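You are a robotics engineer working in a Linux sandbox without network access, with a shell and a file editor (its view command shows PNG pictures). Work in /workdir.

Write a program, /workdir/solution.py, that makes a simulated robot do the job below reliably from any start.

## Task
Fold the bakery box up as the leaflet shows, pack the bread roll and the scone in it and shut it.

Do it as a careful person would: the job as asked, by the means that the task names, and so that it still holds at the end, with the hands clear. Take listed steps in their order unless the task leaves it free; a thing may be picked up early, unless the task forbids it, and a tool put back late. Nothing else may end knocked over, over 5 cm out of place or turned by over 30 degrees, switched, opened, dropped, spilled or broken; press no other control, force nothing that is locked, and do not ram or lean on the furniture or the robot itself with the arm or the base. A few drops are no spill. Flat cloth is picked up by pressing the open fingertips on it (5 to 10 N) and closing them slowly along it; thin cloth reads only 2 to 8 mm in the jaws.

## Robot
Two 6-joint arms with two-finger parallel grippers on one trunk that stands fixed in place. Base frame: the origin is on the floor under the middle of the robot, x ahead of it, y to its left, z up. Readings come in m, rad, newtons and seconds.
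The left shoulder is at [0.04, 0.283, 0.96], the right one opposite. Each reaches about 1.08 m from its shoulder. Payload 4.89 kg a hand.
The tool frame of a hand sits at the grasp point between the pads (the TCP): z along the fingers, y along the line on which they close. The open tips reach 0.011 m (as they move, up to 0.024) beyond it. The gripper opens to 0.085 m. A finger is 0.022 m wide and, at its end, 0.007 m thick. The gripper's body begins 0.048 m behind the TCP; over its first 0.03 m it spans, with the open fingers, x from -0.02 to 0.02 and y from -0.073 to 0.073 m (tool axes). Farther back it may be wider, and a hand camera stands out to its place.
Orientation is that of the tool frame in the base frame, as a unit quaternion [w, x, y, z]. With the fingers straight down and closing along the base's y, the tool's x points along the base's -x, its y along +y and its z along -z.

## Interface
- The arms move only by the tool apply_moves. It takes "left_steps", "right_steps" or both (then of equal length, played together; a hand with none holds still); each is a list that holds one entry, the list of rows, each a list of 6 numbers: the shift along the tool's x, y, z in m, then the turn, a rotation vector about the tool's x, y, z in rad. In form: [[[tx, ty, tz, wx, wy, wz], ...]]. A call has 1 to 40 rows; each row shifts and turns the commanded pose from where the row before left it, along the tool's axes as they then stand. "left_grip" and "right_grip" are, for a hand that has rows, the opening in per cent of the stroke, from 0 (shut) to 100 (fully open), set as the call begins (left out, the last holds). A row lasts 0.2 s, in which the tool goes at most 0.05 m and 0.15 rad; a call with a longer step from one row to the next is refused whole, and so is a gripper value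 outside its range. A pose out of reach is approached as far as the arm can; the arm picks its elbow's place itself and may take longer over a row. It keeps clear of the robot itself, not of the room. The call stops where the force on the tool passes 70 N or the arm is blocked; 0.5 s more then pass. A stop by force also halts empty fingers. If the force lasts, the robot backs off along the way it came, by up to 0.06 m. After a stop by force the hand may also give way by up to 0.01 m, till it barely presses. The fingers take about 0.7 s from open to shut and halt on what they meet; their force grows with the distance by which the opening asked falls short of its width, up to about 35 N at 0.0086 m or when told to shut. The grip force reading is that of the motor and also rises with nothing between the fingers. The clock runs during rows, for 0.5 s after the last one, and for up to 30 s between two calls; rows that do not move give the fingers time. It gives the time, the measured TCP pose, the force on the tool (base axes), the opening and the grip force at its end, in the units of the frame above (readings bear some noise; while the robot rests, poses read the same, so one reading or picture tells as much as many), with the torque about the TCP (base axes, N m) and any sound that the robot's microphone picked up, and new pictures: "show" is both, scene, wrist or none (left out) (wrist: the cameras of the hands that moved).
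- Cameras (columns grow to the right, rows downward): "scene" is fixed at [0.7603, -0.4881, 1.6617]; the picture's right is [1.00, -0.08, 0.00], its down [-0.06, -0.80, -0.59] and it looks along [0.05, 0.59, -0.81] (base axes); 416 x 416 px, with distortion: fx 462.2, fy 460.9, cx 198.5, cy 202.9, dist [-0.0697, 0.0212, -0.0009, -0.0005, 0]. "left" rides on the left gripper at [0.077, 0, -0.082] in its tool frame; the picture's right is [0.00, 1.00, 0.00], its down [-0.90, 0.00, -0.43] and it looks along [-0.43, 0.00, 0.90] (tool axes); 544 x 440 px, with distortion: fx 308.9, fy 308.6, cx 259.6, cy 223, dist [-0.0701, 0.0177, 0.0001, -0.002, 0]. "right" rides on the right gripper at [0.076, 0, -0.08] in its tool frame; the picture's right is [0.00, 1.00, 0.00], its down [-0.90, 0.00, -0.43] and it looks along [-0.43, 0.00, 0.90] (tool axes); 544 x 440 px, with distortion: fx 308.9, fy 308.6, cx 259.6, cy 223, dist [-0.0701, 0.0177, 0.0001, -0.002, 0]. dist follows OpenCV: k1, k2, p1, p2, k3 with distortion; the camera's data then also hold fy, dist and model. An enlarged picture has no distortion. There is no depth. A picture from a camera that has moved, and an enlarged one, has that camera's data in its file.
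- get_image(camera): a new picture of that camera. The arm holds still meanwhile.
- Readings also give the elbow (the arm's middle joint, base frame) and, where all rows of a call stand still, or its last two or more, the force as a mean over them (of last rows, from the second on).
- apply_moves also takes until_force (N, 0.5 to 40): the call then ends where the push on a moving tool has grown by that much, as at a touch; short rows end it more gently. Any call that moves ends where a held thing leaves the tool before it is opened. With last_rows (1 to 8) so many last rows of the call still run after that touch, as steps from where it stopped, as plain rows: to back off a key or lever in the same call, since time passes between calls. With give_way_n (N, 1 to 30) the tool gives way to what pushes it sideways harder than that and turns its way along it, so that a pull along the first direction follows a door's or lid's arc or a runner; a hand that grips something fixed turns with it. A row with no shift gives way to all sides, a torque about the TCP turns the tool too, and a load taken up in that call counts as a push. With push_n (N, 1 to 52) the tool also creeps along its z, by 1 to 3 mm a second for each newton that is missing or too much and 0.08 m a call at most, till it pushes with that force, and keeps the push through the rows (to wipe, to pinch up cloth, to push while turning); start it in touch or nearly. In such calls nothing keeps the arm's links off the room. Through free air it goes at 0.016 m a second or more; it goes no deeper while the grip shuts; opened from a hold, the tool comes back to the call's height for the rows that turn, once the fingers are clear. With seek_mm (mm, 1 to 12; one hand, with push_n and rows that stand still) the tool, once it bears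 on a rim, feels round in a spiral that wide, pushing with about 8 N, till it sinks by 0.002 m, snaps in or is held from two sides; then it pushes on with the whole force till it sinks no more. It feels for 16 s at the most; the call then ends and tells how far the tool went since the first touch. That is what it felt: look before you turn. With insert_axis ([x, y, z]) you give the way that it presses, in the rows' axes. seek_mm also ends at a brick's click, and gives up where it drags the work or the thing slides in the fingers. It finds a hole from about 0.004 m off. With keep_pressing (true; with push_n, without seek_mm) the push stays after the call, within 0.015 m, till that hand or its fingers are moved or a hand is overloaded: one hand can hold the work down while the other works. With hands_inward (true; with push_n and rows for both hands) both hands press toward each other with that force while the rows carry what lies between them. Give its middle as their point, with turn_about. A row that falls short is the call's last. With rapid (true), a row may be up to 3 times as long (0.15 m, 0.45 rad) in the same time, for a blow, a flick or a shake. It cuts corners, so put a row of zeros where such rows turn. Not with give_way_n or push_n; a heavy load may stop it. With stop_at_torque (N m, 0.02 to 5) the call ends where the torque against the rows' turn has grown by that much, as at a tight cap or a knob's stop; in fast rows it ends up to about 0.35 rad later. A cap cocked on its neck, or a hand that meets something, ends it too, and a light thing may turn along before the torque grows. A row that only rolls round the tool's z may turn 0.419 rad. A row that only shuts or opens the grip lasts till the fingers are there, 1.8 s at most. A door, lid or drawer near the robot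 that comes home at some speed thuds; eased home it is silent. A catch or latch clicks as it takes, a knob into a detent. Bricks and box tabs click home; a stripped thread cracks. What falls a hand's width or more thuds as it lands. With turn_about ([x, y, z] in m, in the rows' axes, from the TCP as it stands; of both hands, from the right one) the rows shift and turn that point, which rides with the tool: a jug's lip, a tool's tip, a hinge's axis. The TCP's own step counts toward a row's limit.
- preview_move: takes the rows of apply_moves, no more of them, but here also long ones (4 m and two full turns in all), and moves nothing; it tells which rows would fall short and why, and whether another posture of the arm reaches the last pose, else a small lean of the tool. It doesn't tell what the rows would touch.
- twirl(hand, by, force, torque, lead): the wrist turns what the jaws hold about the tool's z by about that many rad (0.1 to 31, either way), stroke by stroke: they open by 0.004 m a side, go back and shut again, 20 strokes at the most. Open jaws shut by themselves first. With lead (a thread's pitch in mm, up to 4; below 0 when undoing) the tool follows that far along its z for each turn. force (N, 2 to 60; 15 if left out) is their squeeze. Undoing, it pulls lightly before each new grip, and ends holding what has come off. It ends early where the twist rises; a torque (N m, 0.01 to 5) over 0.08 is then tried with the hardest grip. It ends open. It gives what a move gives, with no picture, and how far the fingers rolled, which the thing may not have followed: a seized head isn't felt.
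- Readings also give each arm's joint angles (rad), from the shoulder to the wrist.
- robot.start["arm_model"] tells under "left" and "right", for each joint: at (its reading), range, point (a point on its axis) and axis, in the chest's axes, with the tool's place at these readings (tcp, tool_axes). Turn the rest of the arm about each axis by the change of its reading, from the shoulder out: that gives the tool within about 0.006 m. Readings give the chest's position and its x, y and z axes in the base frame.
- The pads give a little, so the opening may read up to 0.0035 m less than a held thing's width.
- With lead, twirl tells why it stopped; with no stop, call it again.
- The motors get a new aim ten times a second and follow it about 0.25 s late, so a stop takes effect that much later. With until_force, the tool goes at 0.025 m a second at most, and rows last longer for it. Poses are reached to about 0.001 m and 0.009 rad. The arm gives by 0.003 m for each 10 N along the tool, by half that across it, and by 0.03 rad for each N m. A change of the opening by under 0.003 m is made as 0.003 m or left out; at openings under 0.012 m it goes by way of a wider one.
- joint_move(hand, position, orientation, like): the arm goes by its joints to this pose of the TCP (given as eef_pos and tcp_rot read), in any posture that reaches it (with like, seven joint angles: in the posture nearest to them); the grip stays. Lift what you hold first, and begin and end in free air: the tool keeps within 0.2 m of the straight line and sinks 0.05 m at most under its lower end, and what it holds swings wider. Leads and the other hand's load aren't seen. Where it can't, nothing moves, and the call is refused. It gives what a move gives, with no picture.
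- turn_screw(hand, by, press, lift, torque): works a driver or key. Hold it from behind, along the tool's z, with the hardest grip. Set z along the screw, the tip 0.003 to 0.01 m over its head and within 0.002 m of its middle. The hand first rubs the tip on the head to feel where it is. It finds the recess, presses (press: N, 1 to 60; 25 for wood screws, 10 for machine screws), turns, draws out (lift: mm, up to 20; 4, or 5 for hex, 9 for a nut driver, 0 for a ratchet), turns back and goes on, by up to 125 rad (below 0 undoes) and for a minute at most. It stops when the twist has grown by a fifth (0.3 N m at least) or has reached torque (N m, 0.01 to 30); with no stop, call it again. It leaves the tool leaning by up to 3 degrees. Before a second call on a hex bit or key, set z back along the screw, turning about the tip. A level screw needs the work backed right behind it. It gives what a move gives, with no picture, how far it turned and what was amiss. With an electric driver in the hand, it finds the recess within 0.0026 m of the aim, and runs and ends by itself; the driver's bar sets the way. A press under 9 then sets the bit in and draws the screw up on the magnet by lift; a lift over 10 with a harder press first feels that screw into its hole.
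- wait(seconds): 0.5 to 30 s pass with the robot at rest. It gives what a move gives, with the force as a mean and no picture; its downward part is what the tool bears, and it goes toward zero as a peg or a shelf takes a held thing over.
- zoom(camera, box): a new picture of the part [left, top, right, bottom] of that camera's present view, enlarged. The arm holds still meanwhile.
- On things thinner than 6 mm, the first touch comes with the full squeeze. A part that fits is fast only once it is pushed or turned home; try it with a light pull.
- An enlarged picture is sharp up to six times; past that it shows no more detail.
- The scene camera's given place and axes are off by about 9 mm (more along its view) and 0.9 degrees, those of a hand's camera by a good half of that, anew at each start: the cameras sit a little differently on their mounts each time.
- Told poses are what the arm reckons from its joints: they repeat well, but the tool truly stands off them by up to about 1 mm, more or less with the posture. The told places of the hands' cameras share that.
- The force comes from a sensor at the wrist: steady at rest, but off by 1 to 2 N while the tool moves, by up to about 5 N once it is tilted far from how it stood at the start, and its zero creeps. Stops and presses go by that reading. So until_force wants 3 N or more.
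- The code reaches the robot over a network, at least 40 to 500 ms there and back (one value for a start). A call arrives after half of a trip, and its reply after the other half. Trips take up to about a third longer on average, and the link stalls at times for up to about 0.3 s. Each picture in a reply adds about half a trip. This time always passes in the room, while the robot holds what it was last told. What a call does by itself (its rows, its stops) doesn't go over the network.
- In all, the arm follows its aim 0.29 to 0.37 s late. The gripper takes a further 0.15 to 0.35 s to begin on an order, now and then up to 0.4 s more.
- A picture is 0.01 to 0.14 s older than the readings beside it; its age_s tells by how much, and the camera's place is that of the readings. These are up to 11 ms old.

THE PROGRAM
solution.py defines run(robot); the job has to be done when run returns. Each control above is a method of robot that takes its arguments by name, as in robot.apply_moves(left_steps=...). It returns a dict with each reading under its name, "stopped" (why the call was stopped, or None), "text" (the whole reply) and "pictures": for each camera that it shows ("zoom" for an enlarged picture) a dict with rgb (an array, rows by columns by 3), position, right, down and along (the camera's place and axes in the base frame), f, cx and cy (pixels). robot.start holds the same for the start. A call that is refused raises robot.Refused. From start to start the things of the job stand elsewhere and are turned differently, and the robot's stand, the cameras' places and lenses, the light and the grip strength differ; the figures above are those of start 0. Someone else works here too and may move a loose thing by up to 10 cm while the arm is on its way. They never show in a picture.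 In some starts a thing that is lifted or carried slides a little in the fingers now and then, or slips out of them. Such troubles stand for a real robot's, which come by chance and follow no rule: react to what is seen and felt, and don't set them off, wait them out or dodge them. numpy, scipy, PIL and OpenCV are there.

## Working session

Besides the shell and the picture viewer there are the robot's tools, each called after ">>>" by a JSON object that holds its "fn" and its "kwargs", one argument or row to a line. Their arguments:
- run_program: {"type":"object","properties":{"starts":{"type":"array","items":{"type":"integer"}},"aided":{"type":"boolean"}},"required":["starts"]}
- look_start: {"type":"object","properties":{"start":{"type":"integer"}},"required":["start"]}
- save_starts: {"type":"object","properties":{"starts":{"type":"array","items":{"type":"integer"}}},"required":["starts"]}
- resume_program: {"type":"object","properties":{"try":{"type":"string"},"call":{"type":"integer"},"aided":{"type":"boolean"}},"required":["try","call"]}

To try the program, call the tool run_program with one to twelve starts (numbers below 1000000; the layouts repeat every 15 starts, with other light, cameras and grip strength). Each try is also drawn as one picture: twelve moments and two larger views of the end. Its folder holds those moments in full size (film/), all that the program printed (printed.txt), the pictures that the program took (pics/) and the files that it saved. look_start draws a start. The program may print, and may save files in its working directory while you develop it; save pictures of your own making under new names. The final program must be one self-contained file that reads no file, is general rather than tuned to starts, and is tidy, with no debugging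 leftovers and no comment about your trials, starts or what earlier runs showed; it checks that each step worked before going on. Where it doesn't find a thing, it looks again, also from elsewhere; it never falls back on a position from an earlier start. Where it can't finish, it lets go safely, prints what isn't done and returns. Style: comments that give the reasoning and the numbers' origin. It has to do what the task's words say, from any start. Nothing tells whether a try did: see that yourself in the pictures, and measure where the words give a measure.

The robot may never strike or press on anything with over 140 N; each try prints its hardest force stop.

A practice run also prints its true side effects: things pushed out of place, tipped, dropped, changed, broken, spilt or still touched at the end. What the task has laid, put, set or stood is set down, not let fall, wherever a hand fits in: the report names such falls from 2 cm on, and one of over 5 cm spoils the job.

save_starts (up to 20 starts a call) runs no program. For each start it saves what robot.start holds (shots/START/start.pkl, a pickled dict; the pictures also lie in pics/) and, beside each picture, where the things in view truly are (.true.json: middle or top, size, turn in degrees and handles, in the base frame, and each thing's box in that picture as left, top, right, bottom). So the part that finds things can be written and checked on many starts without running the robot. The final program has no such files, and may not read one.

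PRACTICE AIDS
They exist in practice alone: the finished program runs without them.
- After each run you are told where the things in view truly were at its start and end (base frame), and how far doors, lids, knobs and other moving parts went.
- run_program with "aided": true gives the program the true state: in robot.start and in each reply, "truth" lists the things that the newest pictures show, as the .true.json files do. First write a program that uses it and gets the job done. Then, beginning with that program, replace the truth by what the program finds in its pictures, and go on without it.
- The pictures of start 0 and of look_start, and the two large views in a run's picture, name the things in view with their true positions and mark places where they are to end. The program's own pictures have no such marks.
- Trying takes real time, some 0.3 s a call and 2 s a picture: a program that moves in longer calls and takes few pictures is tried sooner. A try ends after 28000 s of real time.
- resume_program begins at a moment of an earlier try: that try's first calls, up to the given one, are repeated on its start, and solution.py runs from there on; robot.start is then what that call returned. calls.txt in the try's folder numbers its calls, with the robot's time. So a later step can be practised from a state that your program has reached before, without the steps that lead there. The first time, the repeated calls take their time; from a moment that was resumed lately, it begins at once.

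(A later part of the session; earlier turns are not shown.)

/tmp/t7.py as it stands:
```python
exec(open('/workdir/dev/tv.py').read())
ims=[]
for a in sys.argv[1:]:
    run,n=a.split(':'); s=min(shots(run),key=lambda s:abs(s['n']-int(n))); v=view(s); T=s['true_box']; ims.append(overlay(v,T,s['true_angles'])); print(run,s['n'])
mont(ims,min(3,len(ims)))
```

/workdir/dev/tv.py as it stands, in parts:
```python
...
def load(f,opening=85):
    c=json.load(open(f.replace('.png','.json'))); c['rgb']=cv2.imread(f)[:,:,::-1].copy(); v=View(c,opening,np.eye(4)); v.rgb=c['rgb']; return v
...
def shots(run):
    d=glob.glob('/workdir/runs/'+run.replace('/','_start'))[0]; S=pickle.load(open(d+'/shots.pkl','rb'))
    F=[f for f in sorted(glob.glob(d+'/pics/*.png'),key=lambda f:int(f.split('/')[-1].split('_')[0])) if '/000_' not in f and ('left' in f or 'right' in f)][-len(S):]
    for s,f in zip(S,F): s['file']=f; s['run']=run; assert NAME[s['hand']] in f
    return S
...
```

```bash
cd /workdir && for s in 104 110; do echo "=== $s"; n=$(grep -n "===== 12" runs/043_start$s/trace.txt | head -1 | cut -d: -f1); c=$(sed -n "$((n+1))p" runs/043_start$s/trace.txt | cut -d' ' -f1); python3 tools/tr.py 043/$s $c $((c+52)); done
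```

```text
=== 104
317  shut:642>park:54 L[-340 -24 239] |  (-0.3 6.6 y-0.3)   
318  shut:643>hold_lid:574 R[25 87 220] w80.1/0.1 |     
319  shut:643>hold_lid:575 R[25 77 170] |     
320  shut:643>hold_lid:576 R[25 44 134] w22.4/0.0 | lid-5 (-2.6 -6.4 y-3.3) 479 45 760; 471 -14 760;  
321  shut:643>hold_lid:578 R[25 52 134] w2.0/27.1 | lid. (0.6 0.6 y0.7) 482 42 760; 475 -15 760;  
322  shut:644>wing:583 L[-145 77 175] w0.0/27.5 |   482 42 760; 475 -15 761;  
323  shut:644>wing:583 L[-144 76 113] |   482 42 760; 475 -15 760;  
324  shut:644>wing:584 L[-104 63 113] | lw2    
325  wing:585>swing:290 L[-46 33 113] F-2,0,0 | lw159 (0.6 1.6 y-0.3)   
326 wait shut:644>wing:586 |     
327  wing:587>swing:290 L[-93 25 113] | lw94 (0.6 0.6 y0.7)   
328  shut:644>wing:589 L[-148 10 152] |     
329  shut:645>hold_rim:597 L[-111 -10 82] w50.0/0.0 |     
330  shut:645>hold_rim:598 L[-87 -10 56] |     
331  shut:645>hold_rim:599 L[-86 -9 50] F0,-2,14 |     
332  shut:646>flap:605 R[25 51 134] w5.3/0.4 | lid-2    
333  shut:646>flap:606 R[25 52 170] |     
334  shut:646>flap:607 R[25 85 146] F-1,0,2 | B89 flap102 lid-20 (0.6 1.6 y0.7)   
335 wait shut:646>flap:608 |     
336  shut:646>flap:609 R[25 68 161] F-1,0,-4 | flap53 lid-11 (1.6 0.5 y-0.3) 482 42 760; 474 -15 761;  
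337  shut:646>flap:611 R[25 67 162] F0,0,-3 w29.9/0.2 |   482 42 760; 475 -16 760;  
338  shut:646>flap:612 R[25 31 196] F0,0,-3 |     
339  shut:647>tuck:618 R[20 59 204] |     
340  shut:647>tuck:619 R[20 121 131] |     
341  shut:647>tuck:620 R[20 40 131] F1,2,0 | B91 lid23  482 42 760; 474 -16 760;  
342  shut:647>tuck:621 R[20 -21 117] | flap58 lid45    
343  shut:647>tuck:622 R[20 -21 100] F1,-3,2 | flap101 lid57  482 42 760; 475 -16 760;  
344  shut:647>tuck:624 R[20 -32 72] F0,-2,-1 | flap99 lid76    
345  shut:647>tuck:625 R[21 -38 56] F0,0,2 | flap90 lid89    
346  shut:647>tuck:627 R[21 -39 53] F0,1,2 | flap88 lid92    
347 wait shut:647>tuck:628 |     
348  shut:647>tuck:630 R[21 -39 92] |     
349  attempt:702>shut:648 L[-86 -10 93] |     
  # locate True q0.98 err (-0.1 -1.0 0.3 y0.4) F103/90 lbe81/90 lt98/90 li94/89 ri83/88 rw98/94
356  shut:650>park:54 R[339 -38 238] |  (0.2 1.0 y-0.4)   
=== 110
334  shut:642>park:54 L[-343 -67 239] |  (1.7 -0.3 y-0.1)   
335  shut:643>hold_lid:574 R[26 87 222] w80.0/0.2 |     
336  shut:643>hold_lid:575 R[26 77 172] |     
337  shut:643>hold_lid:576 R[26 44 136] w22.0/0.1 | B90 lid. rw95    
338  shut:643>hold_lid:578 R[26 51 136] w1.9/17.2 |  (2.7 -1.3 y-0.1) 566 -7 760; 596 38 760;  
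339  shut:644>wing:583 L[-144 76 176] F0,-5,2 w0.0/11.9 |  (2.7 -0.3 y-0.1) 567 -7 760; 596 38 760;  
340  shut:644>wing:583 L[-143 77 114] F1,-5,2 |     
341  shut:644>wing:584 L[-104 63 113] F0,-4,2 | lw2    
342  wing:585>swing:290 L[-45 33 113] F0,-4,-2 | lw158 (1.7 -0.3 y-0.1) 567 -7 760; 597 38 760;  
343 wait shut:644>wing:586 |     
344  wing:587>swing:290 L[-93 24 113] F1,-5,0 | lw93 (2.7 -0.3 y-0.1)   
345  shut:644>wing:589 L[-148 9 152] F1,-5,0 |  (1.7 -0.3 y-0.1)   
346  shut:645>hold_rim:597 L[-111 -10 84] F0,-4,2 w49.9/0.0 |  (2.7 -0.3 y-0.1)   
347  shut:645>hold_rim:598 L[-85 -10 57] F0,-3,1 |     
348  shut:645>hold_rim:599 L[-86 -9 51] F0,-5,10 |     
349  shut:646>flap:605 R[26 51 136] w5.9/0.2 | lid-2    
350  shut:646>flap:606 R[26 51 172] F1,0,-2 | rw94    
351  shut:646>flap:607 R[26 84 147] F1,1,-2 | B88 flap101 lid-17    
352 wait shut:646>flap:608 |     
353  shut:646>flap:609 R[26 67 162] F0,0,-5 | flap52 lid-11 (5.6 -3.4 y-3.1)t2 563 -9 763; 595 36 762;  
354  shut:646>flap:611 R[26 67 163] F1,0,-4 w30.1/0.1 |  (5.6 -3.4 y-3.1)t1 563 -10 761; 596 35 761;  
355  shut:646>flap:612 R[26 31 198] F1,1,-3 |     
356  shut:647>tuck:618 R[21 58 206] |   563 -9 761; 595 35 761;  
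357  shut:647>tuck:619 R[21 121 133] |     
358  shut:647>tuck:620 R[20 39 133] F2,1,0 | B91 lid18 ri57 (8.4 -9.5 y-7.1)t1 557 -12 761; 592 31 761;  
359  shut:647>tuck:621 L[-86 -10 47] F0,-3,1 R[21 -22 119] | lid4 rbe. (3.9 -76.4 y-42.1)t10 486 -7 758; 545 22 769;  
360  shut:647>tuck:622 R[21 -21 100] F0,1,-2 |  (-37.3 -162.9 y30.9)t114 374 -47 20; -28 870 24; !!thud, thud, thud,  
361  shut:647>tuck:624 R[21 -31 74] |   375 -41 18; -53 1131 19;  
362  shut:647>tuck:625 R[21 -39 58] |   375 -41 18; -53 1132 17;  
363  shut:647>tuck:627 R[21 -39 54] |     
364 wait shut:647>tuck:628 |     
365  shut:647>tuck:630 R[21 -39 94] |     
366  attempt:702>shut:648 L[-86 -10 94] F0,-4,0 |     
  # locate False q-0.00 err (115.7 120.7 0.3 y-30.9) lid90/4 lbe84/90 li83/90 rbe81/88 ro89/41 rt88/57 ri86/57 flap90/52
  # locate False q-0.00 err (115.7 120.7 0.3 y-30.9) lid90/4 lbe84/90 li83/90 rbe81/88 ro89/41 rt88/57 ri86/57 flap90/52
  # locate False q-0.00 err (115.7 120.7 0.3 y-30.9) lid90/4 lbe84/90 li83/90 rbe81/88 ro89/41 rt88/57 ri86/57 flap90/52
380  attempt:706>retreat:688 |     
381  attempt:706>retreat:688 |     
```

```bash
cd /workdir && for s in 109 114; do echo "=== $s"; n=$(grep -n "===== 12" runs/043_start$s/trace.txt | head -1 | cut -d: -f1); c=$(sed -n "$((n+1))p" runs/043_start$s/trace.txt | cut -d' ' -f1); python3 tools/tr.py 043/$s $((c+12)) $((c+46)); done; ls runs/043_start104 runs/043_start104/film
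```

```text
=== 109
326  shut:645>hold_rim:597 R[112 -9 83] w49.6/0.1 |     
327  shut:645>hold_rim:598 R[87 -10 57] |     
328  shut:645>hold_rim:599 R[87 -9 51] F0,-3,11 |     
329  shut:646>flap:605 L[-25 51 135] w6.4/0.2 | lid-2    
330  shut:646>flap:606 L[-25 51 171] |     
331  shut:646>flap:607 L[-26 84 147] F0,1,8 | B89 flap101 lid-18 (-2.4 2.1 y-0.5) 606 178 760; 591 253 760;  
332 wait shut:646>flap:608 |     
333  shut:646>flap:609 L[-25 67 162] R[87 -9 50] F1,-2,8 | flap53 lid-12 (-5.4 -2.0 y2.5)t2 603 179 761; 587 253 764;  
334  shut:646>flap:611 L[-25 67 163] w30.0/0.1 |  (-6.3 -1.6 y2.5) 603 180 760; 587 254 760;  
335  shut:646>flap:612 L[-26 31 197] |     
336  shut:647>tuck:618 L[-21 59 205] |     
337  shut:647>tuck:619 L[-21 121 132] |     
338  shut:647>tuck:620 L[-21 39 132] | B91 lid19 (-8.9 -7.0 y6.5) 600 181 760; 582 254 761;  
339  shut:647>tuck:621 L[-21 -22 118] | lid4 (-18.1 -89.0 y-10.5)t3 520 155 759; 529 227 762;  
340  shut:647>tuck:622 L[-21 -21 100] F0,-1,3 | flap58 lid39 (-13.2 -64.8 y-8.5) 532 158 760; 540 229 760;  
341  shut:647>tuck:624 L[-21 -32 73] F-1,0,3 | lid79 rw89  532 159 760; 540 229 760;  
342  shut:647>tuck:625 L[-20 -39 57] F-1,0,3 | lid84 (-13.9 -75.5 y-9.5) 521 154 760; 533 225 760;  
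343  shut:647>tuck:627 L[-21 -39 56] F-1,0,7 | lid86  521 155 760; 533 225 760;  
344 wait shut:647>tuck:628 | lid87  521 154 760; 533 225 760;  
345  shut:647>tuck:630 L[-21 -39 93] | flap52 lid54 (-13.8 -77.7 y-8.5) 520 154 760; 531 224 760;  
346  attempt:702>shut:648 R[86 -9 92] |     
347  look_at_box:44>park:54 R[87 -10 201] | F91    
  # locate True q0.63 err (-1.2 1.5 0.5 y0.2) F97/91 B88/91 lid95/54 flap90/52 lbe84/90 rw95/89
353  shut:650>park:54 L[-349 23 240] F2,0,1 |  (1.2 -1.5 y-0.2)   
=== 114
389  shut:645>hold_rim:597 L[-111 -9 83] F-1,2,2 w50.4/0.1 |   745 -44 760; 716 -98 760;  
390  shut:645>hold_rim:598 L[-85 -10 57] F-1,2,2 |   746 -44 760; 716 -98 760;  
391  shut:645>hold_rim:599 L[-86 -8 51] F-3,3,7 w47.6/0.0 |  (1.5 0.6 y0.3) 745 -45 760; 716 -99 762;  
392  shut:646>flap:605 L[-86 -8 51] F-3,2,10 w49.6/1.2 R[25 51 135] w6.0/0.1 | lid-2  745 -45 760; 716 -99 760;  
393  shut:646>flap:606 R[25 51 171] |     
394  shut:646>flap:607 R[25 84 146] F-2,0,0 | B89 flap102 lid-20    
395 wait shut:646>flap:608 |     
396  shut:646>flap:609 R[25 67 163] | flap52 lid-12 (2.6 -0.3 y0.3) 745 -46 760; 716 -99 760;  
397  shut:646>flap:611 R[25 67 163] F-1,0,-2 w30.0/0.1 |     
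398  shut:646>flap:612 R[25 32 197] |     
399  shut:647>tuck:618 R[20 59 205] |     
400  shut:647>tuck:619 R[20 120 133] |     
401  shut:647>tuck:620 R[20 39 132] F0,2,0 | B91 lid23    
402  shut:647>tuck:621 R[20 -22 119] | flap58 lid44 (2.6 -0.3 y-0.7)   
403  shut:647>tuck:622 R[20 -22 100] F-1,-2,2 | flap101 lid56 (2.5 0.6 y0.3) 745 -46 760; 716 -100 760;  
404  shut:647>tuck:624 R[20 -33 74] F-1,-3,2 | F91 flap95 lid70 (3.4 2.7 y1.3) 747 -46 760; 719 -100 760;  
405  shut:647>tuck:625 R[20 -39 58] F0,0,4 | flap53 lid87    
406  shut:647>tuck:627 R[20 -38 57] F1,1,8 | flap50    
407 wait shut:647>tuck:628 | flap46 lid88 rt93    
408  shut:647>tuck:630 R[20 -39 94] | flap47 lid62    
409  attempt:702>shut:648 L[-85 -10 93] F-1,2,1 |     
412  look_at_box:46>look:39 R[20 -39 196] | lid55    
  # locate False q0.31 err (-3.5 -2.6 0.4 y-1.3) lid90/55 lt92/89 li87/90 rfe79/90 rbe85/90 rt99/93 ri90/86 flap90/47
  # locate True q0.64 err (-0.9 -1.6 0.4 y0.2) lid47/55 flap89/47 lt92/89 li87/90 rfe80/90 rbe85/90 rt99/93 ri90/86
419  shut:650>park:54 R[343 -184 239] |  (0.9 1.5 y-0.2)   
===== 12 shut the lid
420  shut:643>hold_lid:574 R[25 86 222] w80.4/0.0 |     
421  shut:643>hold_lid:575 R[25 76 171] |     
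422  shut:643>hold_lid:576 R[24 43 134] w22.0/0.0 |     
423  shut:643>hold_lid:578 R[24 51 135] w0.0/17.4 |     
runs/043_start104:
calls.txt
film
film.png
pics
printed.txt
shots.pkl
solution.py
states.pkl
trace.txt

runs/043_start104/film:
00_0s.png
01_36s.png
02_74s.png
03_98s.png
04_141s.png
05_212s.png
06_304s.png
07_430s.png
08_593s.png
09_696s.png
10_814s.png
11_951s.png
```

```bash
cd /workdir && grep -n "^35[6-9] \|^360 " runs/043_start110/trace.txt | cut -c1-330; grep -c "" runs/043_start110/trace.txt; for s in 104 109 110 112 114 116; do echo $s $(grep -o "^[0-9]* .*!![a-z, ]*" runs/043_start$s/trace.txt | awk '{print $1, $3, $NF}' | tr '\n' ';' | cut -c1-300); done; python3 tools/tr.py 043/114 268 345
```

```text
406:356 830  attempt:702>shut:647>tuck:618 L[-86 -9 50] F[0.3 -4.0 9.2] w50.8/1.3 R[21 58 206] F[0.3 -1.1 -0.6] w30.1/0.1 | B88 F88 flap52 lid-11 lw93 rbe87 ri58 ro41 rt57 rw94 ~rbe ~ro ~rt ~ri 563 -9 761; 595 35 761;
407:357 832  attempt:702>shut:647>tuck:619 L[-86 -9 50] F[0.6 -3.8 8.9] w50.8/1.7 R[21 121 133] F[0.8 -0.9 -0.6] w30.1/0.1 | B88 F88 flap52 lid-11 lw93 rbe87 ri58 ro41 rt57 rw94 ~ro ~rfe ~rt ~ri
408:358 834  attempt:702>shut:647>tuck:620 L[-86 -9 50] F[-0.2 -3.2 7.5] w50.8/0.4 R[20 39 133] F[1.7 1.3 0.0] w30.1/0.1 | B91 F88 flap52 lid18 lw93 rbe87 ri57 ro41 rt57 rw94 ~rbe ~ro ~rfe ~rt (8.4 -9.5 -0.3 y-7.1)t1 557 -12 761; 592 31 761;
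409:359 837  attempt:702>shut:647>tuck:621 L[-86 -10 47] F[-0.0 -3.0 1.4] w49.9/0.0 R[21 -22 119] F[0.8 -0.3 -0.8] w30.1/0.0 | B91 F88 flap52 lid4 lw93 ri57 ro41 rt57 rw94 ~ro ~rfe ~rt ~ri (3.9 -76.4 -0.3 y-42.1)t10 486 -7 758; 545 22 769;
410:360 839  attempt:702>shut:647>tuck:622 L[-86 -10 47] F[-0.0 -3.1 1.4] w49.9/0.0 R[21 -21 100] F[0.4 0.7 -1.5] w30.1/0.1 | B91 F88 flap52 lid4 lw93 ri57 ro41 rt57 rw94 ~lw ~lbe ~lid ~B ~flap ~lo ~lt ~li ~rw ~rbe ~lfe ~F ~ro ~rfe ~rt ~ri (-37.3 -162.9 -0.3 y30.9)t114 374 -47 20; -28 870 24; !!thud, thud, thud, thud
435
104 191 attempt:702>fold_side:437>lock_side:412 !!click;219 attempt:702>fold_side:437>lock_side:411 !!click;
109 190 attempt:702>fold_side:437>lock_side:411 !!click;216 attempt:702>fold_side:437>lock_side:410 !!click;
110 207 fold_side:437>lock_side:417>press:297 !!click;360 attempt:702>shut:647>tuck:622 thud;
112 186 attempt:702>fold_side:437>lock_side:410 !!click;215 attempt:702>fold_side:437>lock_side:410 !!click;340 attempt:702>shut:647>tuck:622 thud;
114 217 attempt:702>fold_side:437>lock_side:411 !!click;250 fold_side:437>lock_side:417>press:297 !!click;
116 191 attempt:702>fold_side:437>lock_side:411 !!click;217 attempt:702>fold_side:437>lock_side:410 !!click;
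  # locate True q0.89 err (0.5 1.0 0.4 y-0.4) li85/90 rbe86/89
===== 9 pack one pastry
271  pick:487>look:39 R[216 163 133] |  (-0.5 -1.0 y0.4)   
  # pastries reach 140 seen ['259 180', '347 222'] true ['260 185 28', '347 224 28']
274  pack:552>pick:497 R[259 180 126] w78.0/0.1 |     
275  pack:552>pick:497 R[258 180 92] |     
276 PIC pick:498>picture:31 |     
  # pastries reach 14 seen ['259 180'] true ['260 185 28', '347 224 28']
277  pick:502>feel_down:237 R[258 180 52] |     
278  pick:502>feel_down:239 R[258 180 10] |     STOP touch
279  pick:502>feel_down:241 |     
280  pack:552>pick:506 R[259 179 22] |     
281  pack:552>pick:510 R[259 179 18] w65.2/0.1 |     
282  pack:552>pick:510 R[259 179 17] w62.0/0.0 |     
283  pack:552>pick:510 R[259 179 17] w59.2/0.0 |     
284  pack:552>pick:510 R[259 179 16] w56.0/0.0 |   901 -335 768; 937 -426 768;  
285  pack:552>pick:510 R[259 180 15] w53.6/0.5 |   902 -335 768; 937 -426 768;  STOP let go
286  pack:552>pick:510 L[-312 -202 239] |     
287  pack:552>pick:510 |     STOP let go
288  pack:552>pick:510 R[259 180 17] w58.8/1.6 |     STOP let go
289  pack:552>pick:510 R[259 180 16] w57.2/1.9 |     STOP let go
290  pack:552>pick:510 R[259 179 15] w52.0/4.3 |     STOP let go
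291  attempt:706>retreat:688 R[259 179 18] w63.6/0.0 |     
292  attempt:706>retreat:690 R[259 179 68] |     
293  attempt:706>retreat:691 R[258 179 197] |     
294  attempt:706>retreat:688 |     
===== 9 pack one pastry (look)
  # locate True q0.89 err (0.1 0.5 0.4 y-0.6) li86/90 rfe79/89 rbe86/89 rt98/91
===== 9 pack one pastry
299  pick:487>look:39 R[215 171 133] |  (-0.1 -0.5 y0.6)   
  # pastries reach 140 seen ['258 181', '347 223'] true ['258 186 28', '347 225 28']
302  pack:552>pick:497 R[258 181 127] w78.4/0.0 |     
303  pack:552>pick:497 R[259 181 93] |     
304 PIC pick:498>picture:31 |     
  # pastries reach 14 seen ['256 181'] true ['258 186 28', '347 225 28']
305  pick:502>feel_down:237 R[259 181 53] |     
306  pick:502>feel_down:239 R[259 181 10] F1,0,2 |     STOP touch
307  pick:502>feel_down:241 |     
308  pack:552>pick:506 R[258 181 22] |     
309  pack:552>pick:510 R[258 181 18] w65.2/0.1 |     
310  pack:552>pick:510 R[258 181 17] w62.4/0.0 |     
311  pack:552>pick:510 R[258 181 16] w59.2/0.1 |     
312  pack:552>pick:510 R[258 181 16] w56.4/0.1 |     
313  pack:552>pick:510 R[258 181 15] w52.4/1.6 |     
314  pack:552>pick:510 R[258 181 14] w50.0/1.6 |     
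315  pack:552>pick:510 R[258 181 14] w47.6/0.8 |     STOP let go
316  pack:552>pick:510 |   902 -336 768; 937 -426 768;  
317  pack:554>bring_over:529 R[259 181 35] |   902 -335 789; 937 -426 768;  
318  pack:554>bring_over:529 R[190 20 36] |   744 -259 790; 937 -426 768;  
319  pack:554>bring_over:529 R[190 19 85] |   744 -259 839; 937 -426 768;  
320  pack:554>bring_over:529 R[-27 14 84] |   748 -42 838; 937 -426 768;  
321  pack:555>set_down:536 R[-27 14 12] |   748 -42 766; 937 -426 768;  
322  pack:555>set_down:537 R[-27 14 15] w60.4/0.1 |  (-1.1 -0.6 y0.6) 749 -42 760; 937 -426 768;  
323  attempt:702>pack:559 R[-27 14 91] |     
  # locate True q0.89 err (0.4 1.0 0.4 y-0.5) li85/90 rfe81/89 rbe85/89 rt99/91
  # pastries reach 80 seen ['-27 17'] true ['-27 20 20', '348 225 28']
===== 10 pack the other pastry
328  pick:487>look:39 R[301 206 133] |  (-0.4 -1.0 y0.5)   
  # pastries reach 140 seen ['346 222'] true ['-27 20 20', '348 225 28']
331  pack:552>pick:497 R[345 223 127] w78.4/0.0 |     
332  pack:552>pick:497 R[345 223 92] |     
333 PIC pick:498>picture:31 |     
  # pastries reach 14 seen ['348 224'] true ['-27 20 20', '348 225 28']
334  pick:502>feel_down:237 R[345 222 52] |     
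335  pick:502>feel_down:239 R[345 222 10] |     STOP touch
336  pick:502>feel_down:241 |     
337  pack:552>pick:506 R[346 222 22] |     
338  pack:552>pick:510 R[346 222 17] w65.2/0.1 |     
339  pack:552>pick:510 R[346 222 16] w62.4/0.1 |     
340  pack:552>pick:510 R[346 222 16] w59.2/0.1 |     
341  pack:552>pick:510 R[346 222 15] w56.4/0.1 |   749 -42 760; 937 -425 768;  
342  pack:552>pick:510 R[346 222 14] w53.2/0.1 |   749 -42 760; 937 -423 768;  
343  pack:552>pick:510 R[346 222 14] w50.4/0.4 |   749 -42 760; 937 -422 768;  STOP let go
344  pack:552>pick:510 L[-310 -202 239] |     
345  pack:552>pick:510 |     STOP let go
```

```bash
cd /workdir && python3 tools/tr.py 043/114 345 358; sed -n '/^28[4-9] \|^290 \|^34[2-8] /p' runs/043_start114/trace.txt | cut -c1-420 | sed 's/| B[0-9].*STOP/| STOP/'; sed -n 283,292p runs/043_start114/calls.txt | cut -c1-200; python3 - <<'E'
import pickle
s=pickle.load(open('/workdir/runs/043_start114/shots.pkl','rb'))
x=min(s,key=lambda q:abs(q['n']-276)); print(x['pastries']); print({k:v for k,v in x['truth'].items() if k in('bread roll','scone')})
E
```

```text
345  pack:552>pick:510 |     STOP let go
346  pack:552>pick:510 R[346 222 14] w46.7/2.4 |   749 -42 760; 937 -423 768;  
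347  pack:554>bring_over:529 R[346 222 35] |   749 -42 760; 937 -422 790;  
348  pack:554>bring_over:529 R[190 20 35] |   749 -42 760; 741 -257 789;  
349  pack:554>bring_over:529 R[190 20 84] |   749 -42 760; 741 -257 839;  
350  pack:554>bring_over:529 R[32 -4 83] |   749 -42 760; 724 -97 838;  
351  pack:555>set_down:536 R[32 -4 14] | ri86 rt94  749 -42 760; 724 -98 768;  STOP touch
352  pack:555>set_down:537 R[32 -4 16] w60.4/0.0 |  (1.6 -0.9 y0.5) 749 -44 760; 723 -99 760;  
353  attempt:702>pack:559 R[32 -5 92] |     
  # locate True q0.89 err (0.4 1.1 0.4 y-0.2) li87/90 rfe80/89 rbe85/89 rt99/94 ri90/86
  # pastries reach 80 seen ['30 -7', '-29 19'] true ['-27 20 20', '29 -4 20']
===== 11 fold the lid's first wing in
358  first_wing:634>park:54 R[347 -174 239] |  (-0.4 -1.1 y0.2)   
284 734  attempt:702>pack:552>pick:510 R[259 179 16] F[-0.0 0.6 -0.2] w56.0/0.0 | B90 F89 lid-16 ~lfe ~li ~lo ~lbe 901 -335 768; 937 -426 768;
285 736  attempt:702>pack:552>pick:510 R[259 180 15] F[-0.4 0.4 0.6] w53.6/0.5 | STOP stopped in row 6 (right hand): the held thing left the tool; the commanded pose is now the measured one
286 738  attempt:702>pack:552>pick:510 L[-312 -202 239] F[-0.0 0.1 0.1] w84.8/0.2 R[259 180 15] F[0.1 0.2 -0.3] w53.6/0.5 | B90 F89 lid-16 ~lfe ~li ~lo ~lbe
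287 740  attempt:702>pack:552>pick:510 R[258 180 15] F[-0.5 0.3 0.2] w54.5/4.3 | STOP stopped in row 6 (right hand): the held thing left the tool; the commanded pose is now the measured one
288 741  attempt:702>pack:552>pick:510 L[-312 -202 239] F[-0.1 -0.1 0.0] w84.8/0.0 R[259 180 17] F[-0.0 0.5 0.3] w58.8/1.6 | STOP stopped in row 1 (right hand): the held thing left the tool; the commanded pose is now the measured one
289 743  attempt:702>pack:552>pick:510 L[-312 -202 239] F[0.0 0.0 0.2] w84.8/0.0 R[259 180 16] F[-0.5 0.6 0.1] w57.2/1.9 | STOP stopped in row 1 (right hand): the held thing left the tool; the commanded pose is now the measured one
290 744  attempt:702>pack:552>pick:510 L[-312 -202 239] F[0.0 0.0 0.1] w84.8/0.1 R[259 179 15] F[-0.4 0.8 0.0] w52.0/4.3 | STOP stopped in row 1 (right hand): the held thing left the tool; the commanded pose is now the measured one
342 873  attempt:702>pack:552>pick:510 R[346 222 14] F[-0.1 0.6 -0.1] w53.2/0.1 | B90 F89 lid-16 ~F ~lbe ~B ~lid 749 -42 760; 937 -423 768;
343 875  attempt:702>pack:552>pick:510 R[346 222 14] F[-0.0 0.6 0.1] w50.4/0.4 | STOP stopped in row 6 (right hand): the held thing left the tool; the commanded pose is now the measured one
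344 876  attempt:702>pack:552>pick:510 L[-310 -202 239] F[-0.1 -0.2 0.0] w84.8/0.2 R[346 222 14] F[-0.3 0.5 -0.2] w50.4/0.8 | B90 F89 lid-16 ~F ~lbe ~B ~lid
345 878  attempt:702>pack:552>pick:510 R[346 222 14] F[-0.1 0.5 0.2] w50.0/0.6 | STOP stopped in row 6 (right hand): the held thing left the tool; the commanded pose is now the measured one
346 879  attempt:702>pack:552>pick:510 L[-310 -202 239] F[-0.1 -0.0 0.1] w84.8/0.1 R[346 222 14] F[0.4 0.5 0.5] w46.7/2.4 | B90 F89 lid-16 ~F ~lbe ~B ~lid 749 -42 760; 937 -423 768;
347 882  attempt:702>pack:554>bring_over:529 R[346 222 35] F[-0.2 0.2 -0.8] w46.4/1.9 | B90 F89 lid-16 ~F ~lbe ~B ~lid 749 -42 760; 937 -422 790;
348 886  attempt:702>pack:554>bring_over:529 R[190 20 35] F[0.4 0.3 -0.6] w46.4/2.0 | B90 F89 lid-16 ~lfe ~lt ~lo ~lbe 749 -42 760; 741 -257 789;
283 731.7 s apply_moves
284 734.0 s apply_moves
285 736.2 s apply_moves
286 737.5 s apply_moves
287 739.8 s apply_moves
288 741.1 s apply_moves
289 742.7 s apply_moves
290 744.4 s apply_moves
291 747.2 s apply_moves
292 749.2 s apply_moves
{'bread roll': array([ 902., -337.,  768.]), 'scone': array([ 937., -426.,  768.])}
{'bread roll': {'name': 'bread roll', 'centre': [0.902, -0.337, 0.768], 'size': [0.057, 0.057, 0.036], 'yaw': -68.0, 'tilt': 0, 'foot_top_z': [0.75, 0.786]}, 'scone': {'name': 'scone', 'centre': [0.937, -0.426, 0.768], 'size': [0.052, 0.053, 0.037], 'yaw': -68.0, 'tilt': 0, 'foot_top_z': [0.75, 0.787]}}
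```

```bash
cd /workdir && grep -n "=====\|== done" runs/043_start110/trace.txt | cut -c1-230; python3 tools/tr.py 043/110 160 250
```

```text
1:===== 0 find the blank and the pastries 
20:== done 0 call 15 box (679.2 -30.5 740.5 y-5.2) 
21:===== 1 draw the blank to the table's edge 
88:== done 1 call 75 box (522.0 20.6 740.3 y-93.0) 
89:===== 2 fold the back wall up 
118:== done 2 call 102 box (519.3 20.4 740.3 y-92.2) B85 lbe-8 lid-19 rbe-8
119:===== 3 fold the front wall up 
138:== done 3 call 119 box (520.7 19.5 740.3 y-91.8) B84 F87 lbe-7 lid-18 rbe-8
139:===== 4 fold the right ears in 
167:== done 4 call 145 box (520.5 20.4 740.3 y-91.8) B74 F78 lbe-8 lid-18 rbe87
168:===== 5 fold the left ears in 
195:== done 5 call 170 box (521.1 19.9 740.3 y-91.9) B74 F77 lbe86 lid-17
196:===== 6 lock the left side wall 
243:== done 6 call 215 box (521.6 22.0 740.3 y-91.8) B89 F89 lbe84 li86 lid-18 rbe85
244:===== 7 lock the right side wall 
276:== done 7 call 245 box (522.0 22.6 740.3 y-91.5) B90 F88 lbe84 li86 lid-18 rbe82
277:===== 8 slide the box back onto the table 
290:== done 8 call 256 box (577.2 4.3 740.3 y-88.0) B90 F88 lbe84 li85 lid-18 rbe82
291:===== 9 pack one pastry 
326:== done 9 call 286 box (576.6 6.3 740.3 y-88.2) B90 F89 lbe83 li85 lid-18 rbe82 ri87 rt87
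327:===== 10 pack the other pastry 
360:== done 10 call 314 box (577.1 4.7 740.3 y-87.7) B90 F88 lbe83 li84 lid-18 rbe81 rfe87 ri86
361:===== 11 fold the lid's first wing in 
382:== done 11 call 333 box (576.2 8.7 740.3 y-87.9) B91 F88 lbe84 li83 lid-8 rbe81 rfe87 ri86 rw95
383:===== 12 shut the lid 
435:== done 12 call 381 box (576.2 8.7 740.3 y-87.9) B90 F88 flap90 lbe84 li83 lid90 lw95 rbe81 rfe87 ri86 rw95
160  ear:356>swing:290 L[-58 -31 22] F0,-2,0 | F78 lfe156    
161 wait fold_ears:424>ear:357 |     
162  ear:358>swing:290 L[-103 -35 21] F0,-2,-1 | F76 lfe.    
163  fold_ears:424>ear:360 L[-125 -52 84] F0,-2,-1 |     
164  attempt:702>fold_ears:425 R[78 5 86] F1,0,-2 w29.5/0.0 |     
  # locate True q0.88 err (1.1 -0.9 0.3 y0.1)
===== 6 lock the left side wall
171  press:295>park:54 L[-337 -92 238] |  (-1.1 0.9 y-0.1)   
172  hold_side:344>press:296 R[79 5 86] F1,0,-2 w30.1/0.1 |     
173  hold_side:344>press:296 R[79 5 23] F0,0,-2 |     
174  hold_side:344>press:297 R[78 5 2] F2,-4,18 |     
175  fold_side:432>straighten:368 L[-61 -115 99] F0,-1,-3 w0.0/18.3 |     
176  fold_side:432>straighten:368 L[-62 -115 77] F1,-1,-3 |     
177  fold_side:432>straighten:369 L[-41 -85 26] F0,-1,-3 |     
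178  straighten:370>swing:290 L[-45 -58 43] F0,-2,-2 | F92    
179 wait fold_side:432>straighten:371 | F91    
180  straighten:372>swing:290 L[-41 -85 26] F1,-1,-3 | F86    
181  fold_side:432>straighten:374 L[-187 12 116] F0,0,-3 |     
182  fold_side:432>straighten:368 L[-155 94 107] F0,-4,7 |     
183  fold_side:432>straighten:368 L[-155 94 56] F0,-4,7 |     
184  fold_side:432>straighten:369 L[-45 85 26] F0,-3,7 |     
185  straighten:370>swing:290 L[-46 59 43] F-2,-2,6 | B92 (-1.0 -0.1 y0.9)   
186 wait fold_side:432>straighten:371 |     
187  straighten:372>swing:290 L[-46 84 26] F0,-4,8 | B84    
188  fold_side:432>straighten:374 L[-173 -12 96] F0,-3,7 |     
189  fold_side:436>raise_side:382 L[-203 -52 87] F1,-2,0 |     
190  fold_side:436>raise_side:382 L[-203 -51 11] F0,-3,0 |     
191  fold_side:436>raise_side:383 L[-203 -52 -30] F0,-3,0 |     
192  fold_side:436>raise_side:385 L[-188 -44 -33] F-7,-5,0 |     
193  fold_side:436>raise_side:387 L[-152 -0 52] F0,-5,2 | li7 lo39 lt7 (-1.1 0.9 y0.9)   
194  fold_side:436>raise_side:388 L[-163 -0 42] F0,-5,2 w48.4/0.1 | li6 lo45    
195  fold_side:436>raise_side:392 L[-64 -0 27] F0,-3,2 | lbe. li24 lo. lt.    
196  fold_side:437>lock_side:410 L[-65 -0 21] F0,-2,2 w38.1/0.4 | li36 lt95    
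197  fold_side:437>lock_side:410 L[-67 0 20] F0,-2,1 w31.9/0.5 | B85 li43 lt98    
198  fold_side:437>lock_side:410 L[-70 -0 17] w26.4/0.5 | B86 li52 lt100    
199  fold_side:437>lock_side:410 L[-73 -0 16] w18.0/2.7 | li62 lt101    
200  fold_side:437>lock_side:410 L[-74 -0 16] F6,0,3 | li65 lt99    
201  fold_side:437>lock_side:410 L[-78 -0 17] F6,-1,7 w11.2/12.5 R[78 6 2] F2,-1,18 | li95 lt78    
202  fold_side:437>lock_side:411 L[-77 1 14] F2,-4,21 | li96 lt77    
203  fold_side:437>lock_side:412 L[-80 1 10] F0,-1,14 w6.5/9.1 | li101 lt80    
204  fold_side:437>lock_side:414 L[-80 0 11] w30.1/0.0 | li98 lt82    
205  fold_side:437>lock_side:415 L[-79 0 76] |     
206  lock_side:417>press:296 L[-78 1 76] w0.0/18.3 | li97    
207  lock_side:417>press:297 L[-78 0 55] F0,-2,11 | B88 li. lt.   !!click 
208  fold_side:437>lock_side:418 L[-78 0 81] |     
209  attempt:702>fold_side:438 R[79 5 87] |     
210  look_at_box:44>park:54 R[78 5 196] | F88    
  # locate True q0.90 err (-1.0 -0.4 0.3 y-0.8) lbe84/89 li86/90
===== 7 lock the right side wall
216  hold_side:344>press:296 L[-78 7 86] w30.1/0.1 |  (0.9 0.4 y0.8)   
217  hold_side:344>press:296 L[-78 7 23] |     
218  hold_side:344>press:297 L[-76 7 1] F4,-3,17 w31.9/3.6 |     
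219  fold_side:436>raise_side:382 R[203 -52 87] w0.0/18.4 |     
220  fold_side:436>raise_side:382 R[203 -51 12] |     
221  fold_side:436>raise_side:383 R[203 -51 -29] |     
222  fold_side:436>raise_side:385 R[186 -44 -32] |  (-2.1 0.3 y-0.2)   
223  fold_side:436>raise_side:387 L[-77 7 1] F1,-2,16 R[152 -1 53] | ri7 ro38 rt8    
224  fold_side:436>raise_side:388 R[163 -1 42] w48.4/0.1 | ri6 ro44 rt7    
225  fold_side:436>raise_side:392 R[64 -1 28] | rbe. ri12 ro. rt103    
226  fold_side:437>lock_side:410 R[65 -1 23] F0,1,2 w38.1/0.2 | ri28 rt104    
227  fold_side:437>lock_side:410 R[67 -1 20] w31.9/0.7 | ri40 rt103    
228  fold_side:437>lock_side:410 R[70 -1 18] w25.7/0.7 | ri52    
229  fold_side:437>lock_side:410 R[72 -1 18] F-5,-1,3 w18.9/2.9 | ri61 rt102    
230  fold_side:437>lock_side:410 R[74 -1 19] F-8,0,6 w16.4/12.0 | ri63 rt100 (-0.1 0.4 y-0.2)   
231  fold_side:437>lock_side:410 | ri74 rt. (0.9 0.4 y-0.2)   
232  fold_side:437>lock_side:411 R[75 -1 19] F-6,-6,28 w14.3/22.8 | ri78    
233  fold_side:437>lock_side:412 | ri80    
234  fold_side:437>lock_side:414 R[75 -1 20] w29.5/0.1 | ri102 rt74 (-1.1 0.3 y-0.2)   
235  fold_side:437>lock_side:415 R[78 -1 69] |     
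236  lock_side:417>press:296 R[78 0 76] w0.0/18.5 |     
237  lock_side:417>press:297 R[77 0 56] F2,-3,14 | ri101    
238  fold_side:437>lock_side:418 R[77 0 80] | ri102    
239  attempt:702>fold_side:438 L[-78 7 87] w30.1/0.0 | ri101    
  # locate True q0.89 err (0.4 -0.0 0.3 y0.5) lbe84/89 li86/90 rbe82/89 rt88/74 ri90/101
===== 8 slide the box back onto the table
246  bring_to:264>drag:223 R[-0 -7 131] w56.4/0.0 |  (-0.4 0.0 y-0.5)   
247  bring_to:264>drag:223 R[-0 -6 92] |     
248  bring_to:264>drag:227 R[0 -7 7] |     
249  bring_to:264>drag:228 R[-0 -7 1] F1,-4,13 |  (-1.4 -0.0 y-0.5)   
250  bring_to:264>drag:229 R[24 49 1] F-2,-5,11 |  (17.2 55.5 y3.5)   
```

```bash
cd /workdir && python3 - <<'E'
import re
prev=None
for l in open('/workdir/runs/043_start110/trace.txt'):
    m=re.match(r'(\d+) ',l)
    if not m or int(m[1])<232: 
        if 'locate' in l and prev: print(l[:150].rstrip())
        continue
    t=l.partition(' | ')[2]
    cur=tuple(re.findall(r'(?<!~)\b(r[oti]\d+)',t))
    if cur!=prev: print(m[1],l.split()[2][-40:],cur,re.findall(r'~r[oti]\b',t)); prev=cur
E
python3 /tmp/t7.py 043/110:245 043/110:314 043/110:333; cat dev/tv.py | head -30
```

```text
232 attempt:702>fold_side:437>lock_side:411 ('ri78',) []
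233 attempt:702>fold_side:437>lock_side:412 ('ri80',) []
234 attempt:702>fold_side:437>lock_side:414 ('ri102', 'rt74') []
237 fold_side:437>lock_side:417>press:297 ('ri101', 'rt74') []
238 attempt:702>fold_side:437>lock_side:418 ('ri102', 'rt74') []
239 attempt:702>fold_side:438 ('ri101', 'rt74') []
  # locate True q0.89 err (0.4 -0.0 0.3 y0.5) lbe84/89 li86/90 rbe82/89 rt88/74 ri90/101
  # locate True q0.92 err (-0.3 0.2 0.3 y-0.0) lbe84/89 li85/90 rbe82/89 rt88/74 ri88/101
280 attempt:702>pack:555>set_down:536 ('ri101', 'rt75') ['~ro']
281 attempt:702>pack:555>set_down:537 ('ri100', 'rt75') []
  # locate True q0.93 err (-0.3 -0.4 0.3 y-0.2) lbe83/89 li85/90 rbe82/89 rt87/75 ri87/100
308 attempt:702>pack:555>set_down:536 ('ri100', 'rt76') []
309 attempt:702>pack:555>set_down:537 ('ri100', 'rt75') []
  # locate True q0.89 err (0.3 0.1 0.3 y0.3) lbe83/89 li84/90 rbe81/89 rt88/75 ri86/100
320 attempt:702>first_wing:636>wing:583 ('ri100', 'rt76') ['~ro', '~ri']
322 attempt:702>first_wing:636>wing:584 ('ri98', 'rt76') []
323 first_wing:636>wing:585>swing:290 ('ri58', 'ro52', 'rt57') []
325 first_wing:636>wing:587>swing:290 ('ri58', 'ro50', 'rt57') []
326 attempt:702>first_wing:636>wing:589 ('ri58', 'ro50', 'rt58') ['~ro']
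327 ttempt:702>first_wing:637>let_lid_go:592 ('ri58', 'ro50', 'rt57') ['~ro']
328 ttempt:702>first_wing:637>let_lid_go:593 ('ri58', 'ro41', 'rt57') []
  # locate True q0.84 err (-1.7 0.2 0.3 y0.1) lbe84/89 li83/90 rbe81/87 ro89/41 rt88/57 ri86/58
358 attempt:702>shut:647>tuck:620 ('ri57', 'ro41', 'rt57') ['~ro', '~rt']
  # locate False q-0.00 err (115.7 120.7 0.3 y-30.9) lid90/4 lbe84/90 li83/90 rbe81/88 ro89/41 rt88/57 ri86/57 flap90/52
  # locate False q-0.00 err (115.7 120.7 0.3 y-30.9) lid90/4 lbe84/90 li83/90 rbe81/88 ro89/41 rt88/57 ri86/57 flap90/52
  # locate False q-0.00 err (115.7 120.7 0.3 y-30.9) lid90/4 lbe84/90 li83/90 rbe81/88 ro89/41 rt88/57 ri86/57 flap90/52
043/110 245
043/110 314
043/110 333
import sys,glob,json,time,pickle
exec(''.join(open('/workdir/src/'+f).read() for f in ('a_geometry.py','b_robot.py','c_vision.py')))
np.set_printoptions(precision=2,suppress=True,linewidth=200)
def load(f,opening=85):
    c=json.load(open(f.replace('.png','.json'))); c['rgb']=cv2.imread(f)[:,:,::-1].copy(); v=View(c,opening,np.eye(4)); v.rgb=c['rgb']; return v
def truth(s):
    for f in glob.glob(f'/workdir/shots/{s%15}/pics/*.true.json'):
        for t in json.load(open(f))['things']:
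            if t['name']=='bakery box': return flat_pose(t['centre'][0]*1000,t['centre'][1]*1000,740,t['yaw'])
def overlay(v,box,angles,k=1):
    im=v.rgb[:,:,::-1].copy(); im[v.seen<1]=im[v.seen<1]//2+np.uint8([60,0,0]); im=cv2.resize(im,None,fx=k,fy=k)
    i,p,n,_=contour(v,box,angles)
    for q in p: cv2.circle(im,tuple(np.int32(((q+0.5)*k-0.5)*8)),6,(0,0,255),-1,cv2.LINE_AA,3)
    return im
def mont(ims,cols,out='/workdir/pics/m.png'):
    ims=list(ims)+[0*ims[0]]*(-len(ims)%cols); cv2.imwrite(out,np.vstack([np.hstack(ims[i:i+cols]) for i in range(0,len(ims),cols)]))
def shots(run):
    d=glob.glob('/workdir/runs/'+run.replace('/','_start'))[0]; S=pickle.load(open(d+'/shots.pkl','rb'))
    F=[f for f in sorted(glob.glob(d+'/pics/*.png'),key=lambda f:int(f.split('/')[-1].split('_')[0])) if '/000_' not in f and ('left' in f or 'right' in f)][-len(S):]
    for s,f in zip(S,F): s['file']=f; s['run']=run; assert NAME[s['hand']] in f
    return S
def view(s):
    f=s['file']; c=json.load(open(f.replace('.png','.json'))); c['rgb']=cv2.imread(f)[:,:,::-1].copy(); v=View(c,s['opening'],s['mount']); v.rgb=c['rgb']; return v

def short(k): return {'front':'F','back':'B'}.get(k,k) if isinstance(k,str) else 'lr'[k[1]>0]+{'front ear':'fe','back ear':'be','outer':'o','top':'t','inner':'i','wing':'w'}[k[0]]
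def fp(T): return '(%.1f %.1f y%.1f)'%(*T[:2,3],yaw_of(T))
```

View /workdir/pics/m.png

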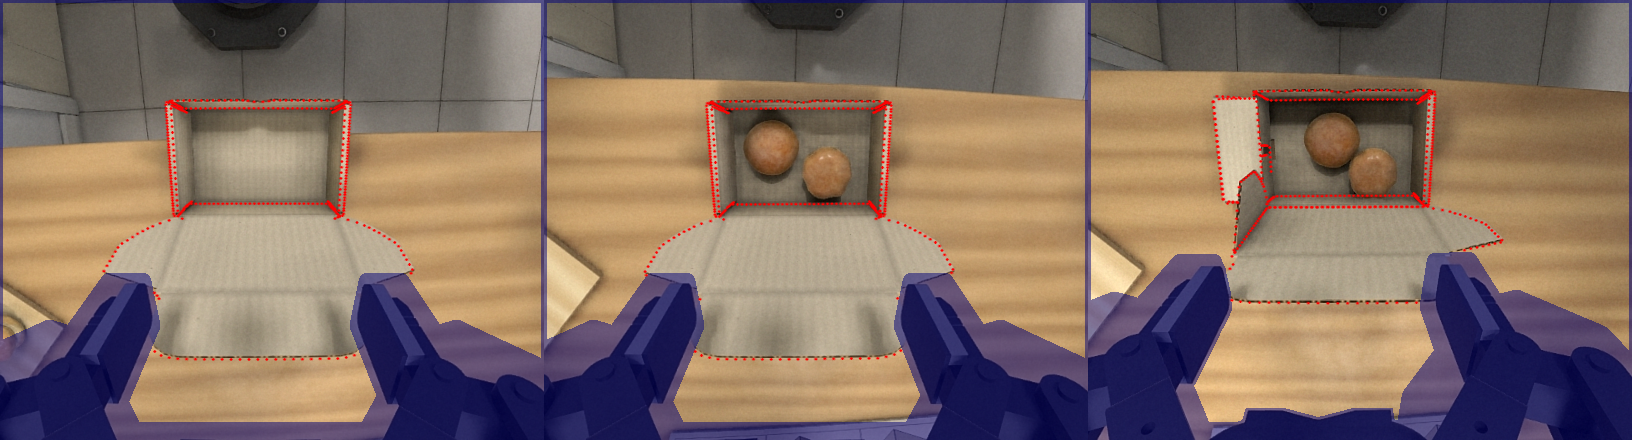

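```bash
cd /workdir && python3 - <<'E'
import re,glob
for d in sorted(glob.glob('runs/04[123]*')):
    seq=[];out=[]
    for l in open(d+'/trace.txt'):
        m=re.match(r'(\d+) (\d+) (\S*) (\S*)',l)
        if not m: continue
        tag=m[4]
        if re.search(r'pick:\d+$|bring_over:\d+$|set_down:\d+$',tag) and m[3]=='':
            w=re.findall(r'[LR]\[\S+ \S+ (\S+)\] F\[.*?\] w([\d.]+)/([\d.]+)',l)
            if w and float(w[-1][1])<60: seq.append('%s/%s%s%s'%(w[-1][1],w[-1][2],'*' if 'left the tool' in l else '','c' if 'bring' in tag else 's' if 'set_down' in tag else ''))
        elif seq and 'pick' not in tag: print(d[5:],m[1],' '.join(seq)); seq=[]
E
grep -h "broken\|broke" runs/*/printed.txt | head
```

```text
041_start105 280 58.5/0.1 55.3/0.1 51.7/0.5 48.8/1.2 46.1/2.0 46.1/2.4c 46.1/2.5c 46.1/2.0c 46.1/1.9c 45.6/2.3s 55.6/0.1s
041_start105 309 58.5/0.1 55.3/0.0 51.7/0.0 48.8/0.3 45.2/1.1 43.5/3.5 43.2/3.1c 43.2/3.1c 43.2/2.3c 43.2/2.6c 43.2/3.3s 53.2/0.1s
041_start110 276 58.0/0.1 55.2/0.0 52.1/0.0 48.0/0.9 45.9/2.4 45.9/1.6c 45.9/2.5c 45.9/2.3c 45.9/1.9c 45.9/2.5s 56.1/0.0s
041_start110 300 58.0/0.1 54.9/0.3 51.5/0.2* 52.1/0.8 58.9/0.0* 49.6/3.5 48.0/0.1*c
041_start110 326 57.7/0.0 54.9/0.0 52.1/0.5 58.3/0.0* 49.3/2.9 46.8/4.3 47.7/0.1*c
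041_start110 351 58.3/0.0 55.2/0.0 52.7/0.9 58.3/0.4* 49.3/3.2 47.7/0.0*c
041_start110 376 58.3/0.0 55.2/0.1 52.4/0.6 58.3/0.0* 49.6/3.0 48.0/0.0*c
041_start110 402 58.0/0.0 54.9/0.0 52.4/0.2 50.8/5.1* 49.9/2.7 47.1/3.4 45.3/0.1*c
041_start110 428 58.0/0.1 55.2/0.1 52.4/0.4 49.3/1.3* 49.9/3.1 46.5/3.9 45.0/0.0*c
043_start104 265 59.2/0.1 56.4/0.0 53.2/1.0* 53.2/0.7 51.2/1.7 48.5/3.5 48.5/4.1c 48.5/4.1c 48.5/3.7c 48.5/3.2c 48.5/3.8s
043_start104 293 58.8/0.1 55.9/0.2 52.9/0.0 50.0/0.2 47.3/2.4 47.3/1.7c 47.3/1.2c 47.3/1.5c 47.3/2.0c 47.3/1.8s
043_start109 264 59.2/0.0 56.0/0.0 53.2/0.0 50.4/0.2 46.8/1.8 46.8/1.2c 46.8/1.5c 46.8/1.3c 46.8/1.0c 46.8/2.1*s
043_start109 291 59.2/0.2 56.4/0.8 53.2/1.7 50.4/2.7 50.4/3.4c 50.4/3.5c 50.4/3.1c 50.4/2.6c 50.4/3.5s
043_start110 282 58.9/0.0 56.1/0.1 52.7/0.4 50.5/0.1 53.6/1.9* 47.7/1.8* 47.7/1.7 47.7/1.1c 47.7/1.1c 47.7/0.5c 47.7/1.1c 47.7/1.7s
043_start110 310 59.2/0.0 56.7/0.5* 56.7/0.0 55.5/4.4* 53.6/2.1 53.6/2.0c 53.6/1.5c 53.6/1.9c 53.6/1.8c 53.6/1.8s
043_start112 261 59.2/0.1 56.4/0.0 53.2/0.1 49.2/1.0 46.8/2.1 46.8/1.7c 46.8/1.9c 46.8/1.9c 46.8/1.4c 46.8/1.8s
043_start112 291 59.2/0.2 56.4/0.2 53.6/0.8* 53.6/0.9 50.8/0.8* 50.8/0.6 46.4/3.7 46.4/4.1c 46.4/4.0c 46.4/4.0c 46.4/3.9c 46.4/3.8s 59.6/0.1s
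043_start114 291 59.2/0.0 56.0/0.0 53.6/0.5* 53.6/0.5 54.5/4.3* 58.8/1.6* 57.2/1.9* 52.0/4.3*
043_start114 323 59.2/0.1 56.4/0.1 52.4/1.6 50.0/1.6 47.6/0.8* 47.6/1.2 47.6/1.9c 47.6/1.0c 47.6/0.9c 47.6/1.8c 47.6/1.5s
043_start114 353 59.2/0.1 56.4/0.1 53.2/0.1 50.4/0.4* 50.4/0.8 50.0/0.6* 46.7/2.4 46.4/1.9c 46.4/2.0c 46.4/2.2c 46.4/2.3c 46.7/2.1s
043_start116 264 59.1/0.1 54.3/0.6 53.2/0.8 50.4/3.8 50.4/3.3c 50.4/3.3c 50.4/3.4c 50.4/3.0c 50.4/3.2s 59.9/0.0s
043_start116 292 58.8/0.1 56.0/0.0 52.9/0.0 50.1/0.6 46.5/1.8 46.5/1.8c 46.5/1.3c 46.5/1.4c 46.5/1.6c 46.5/1.9s
```

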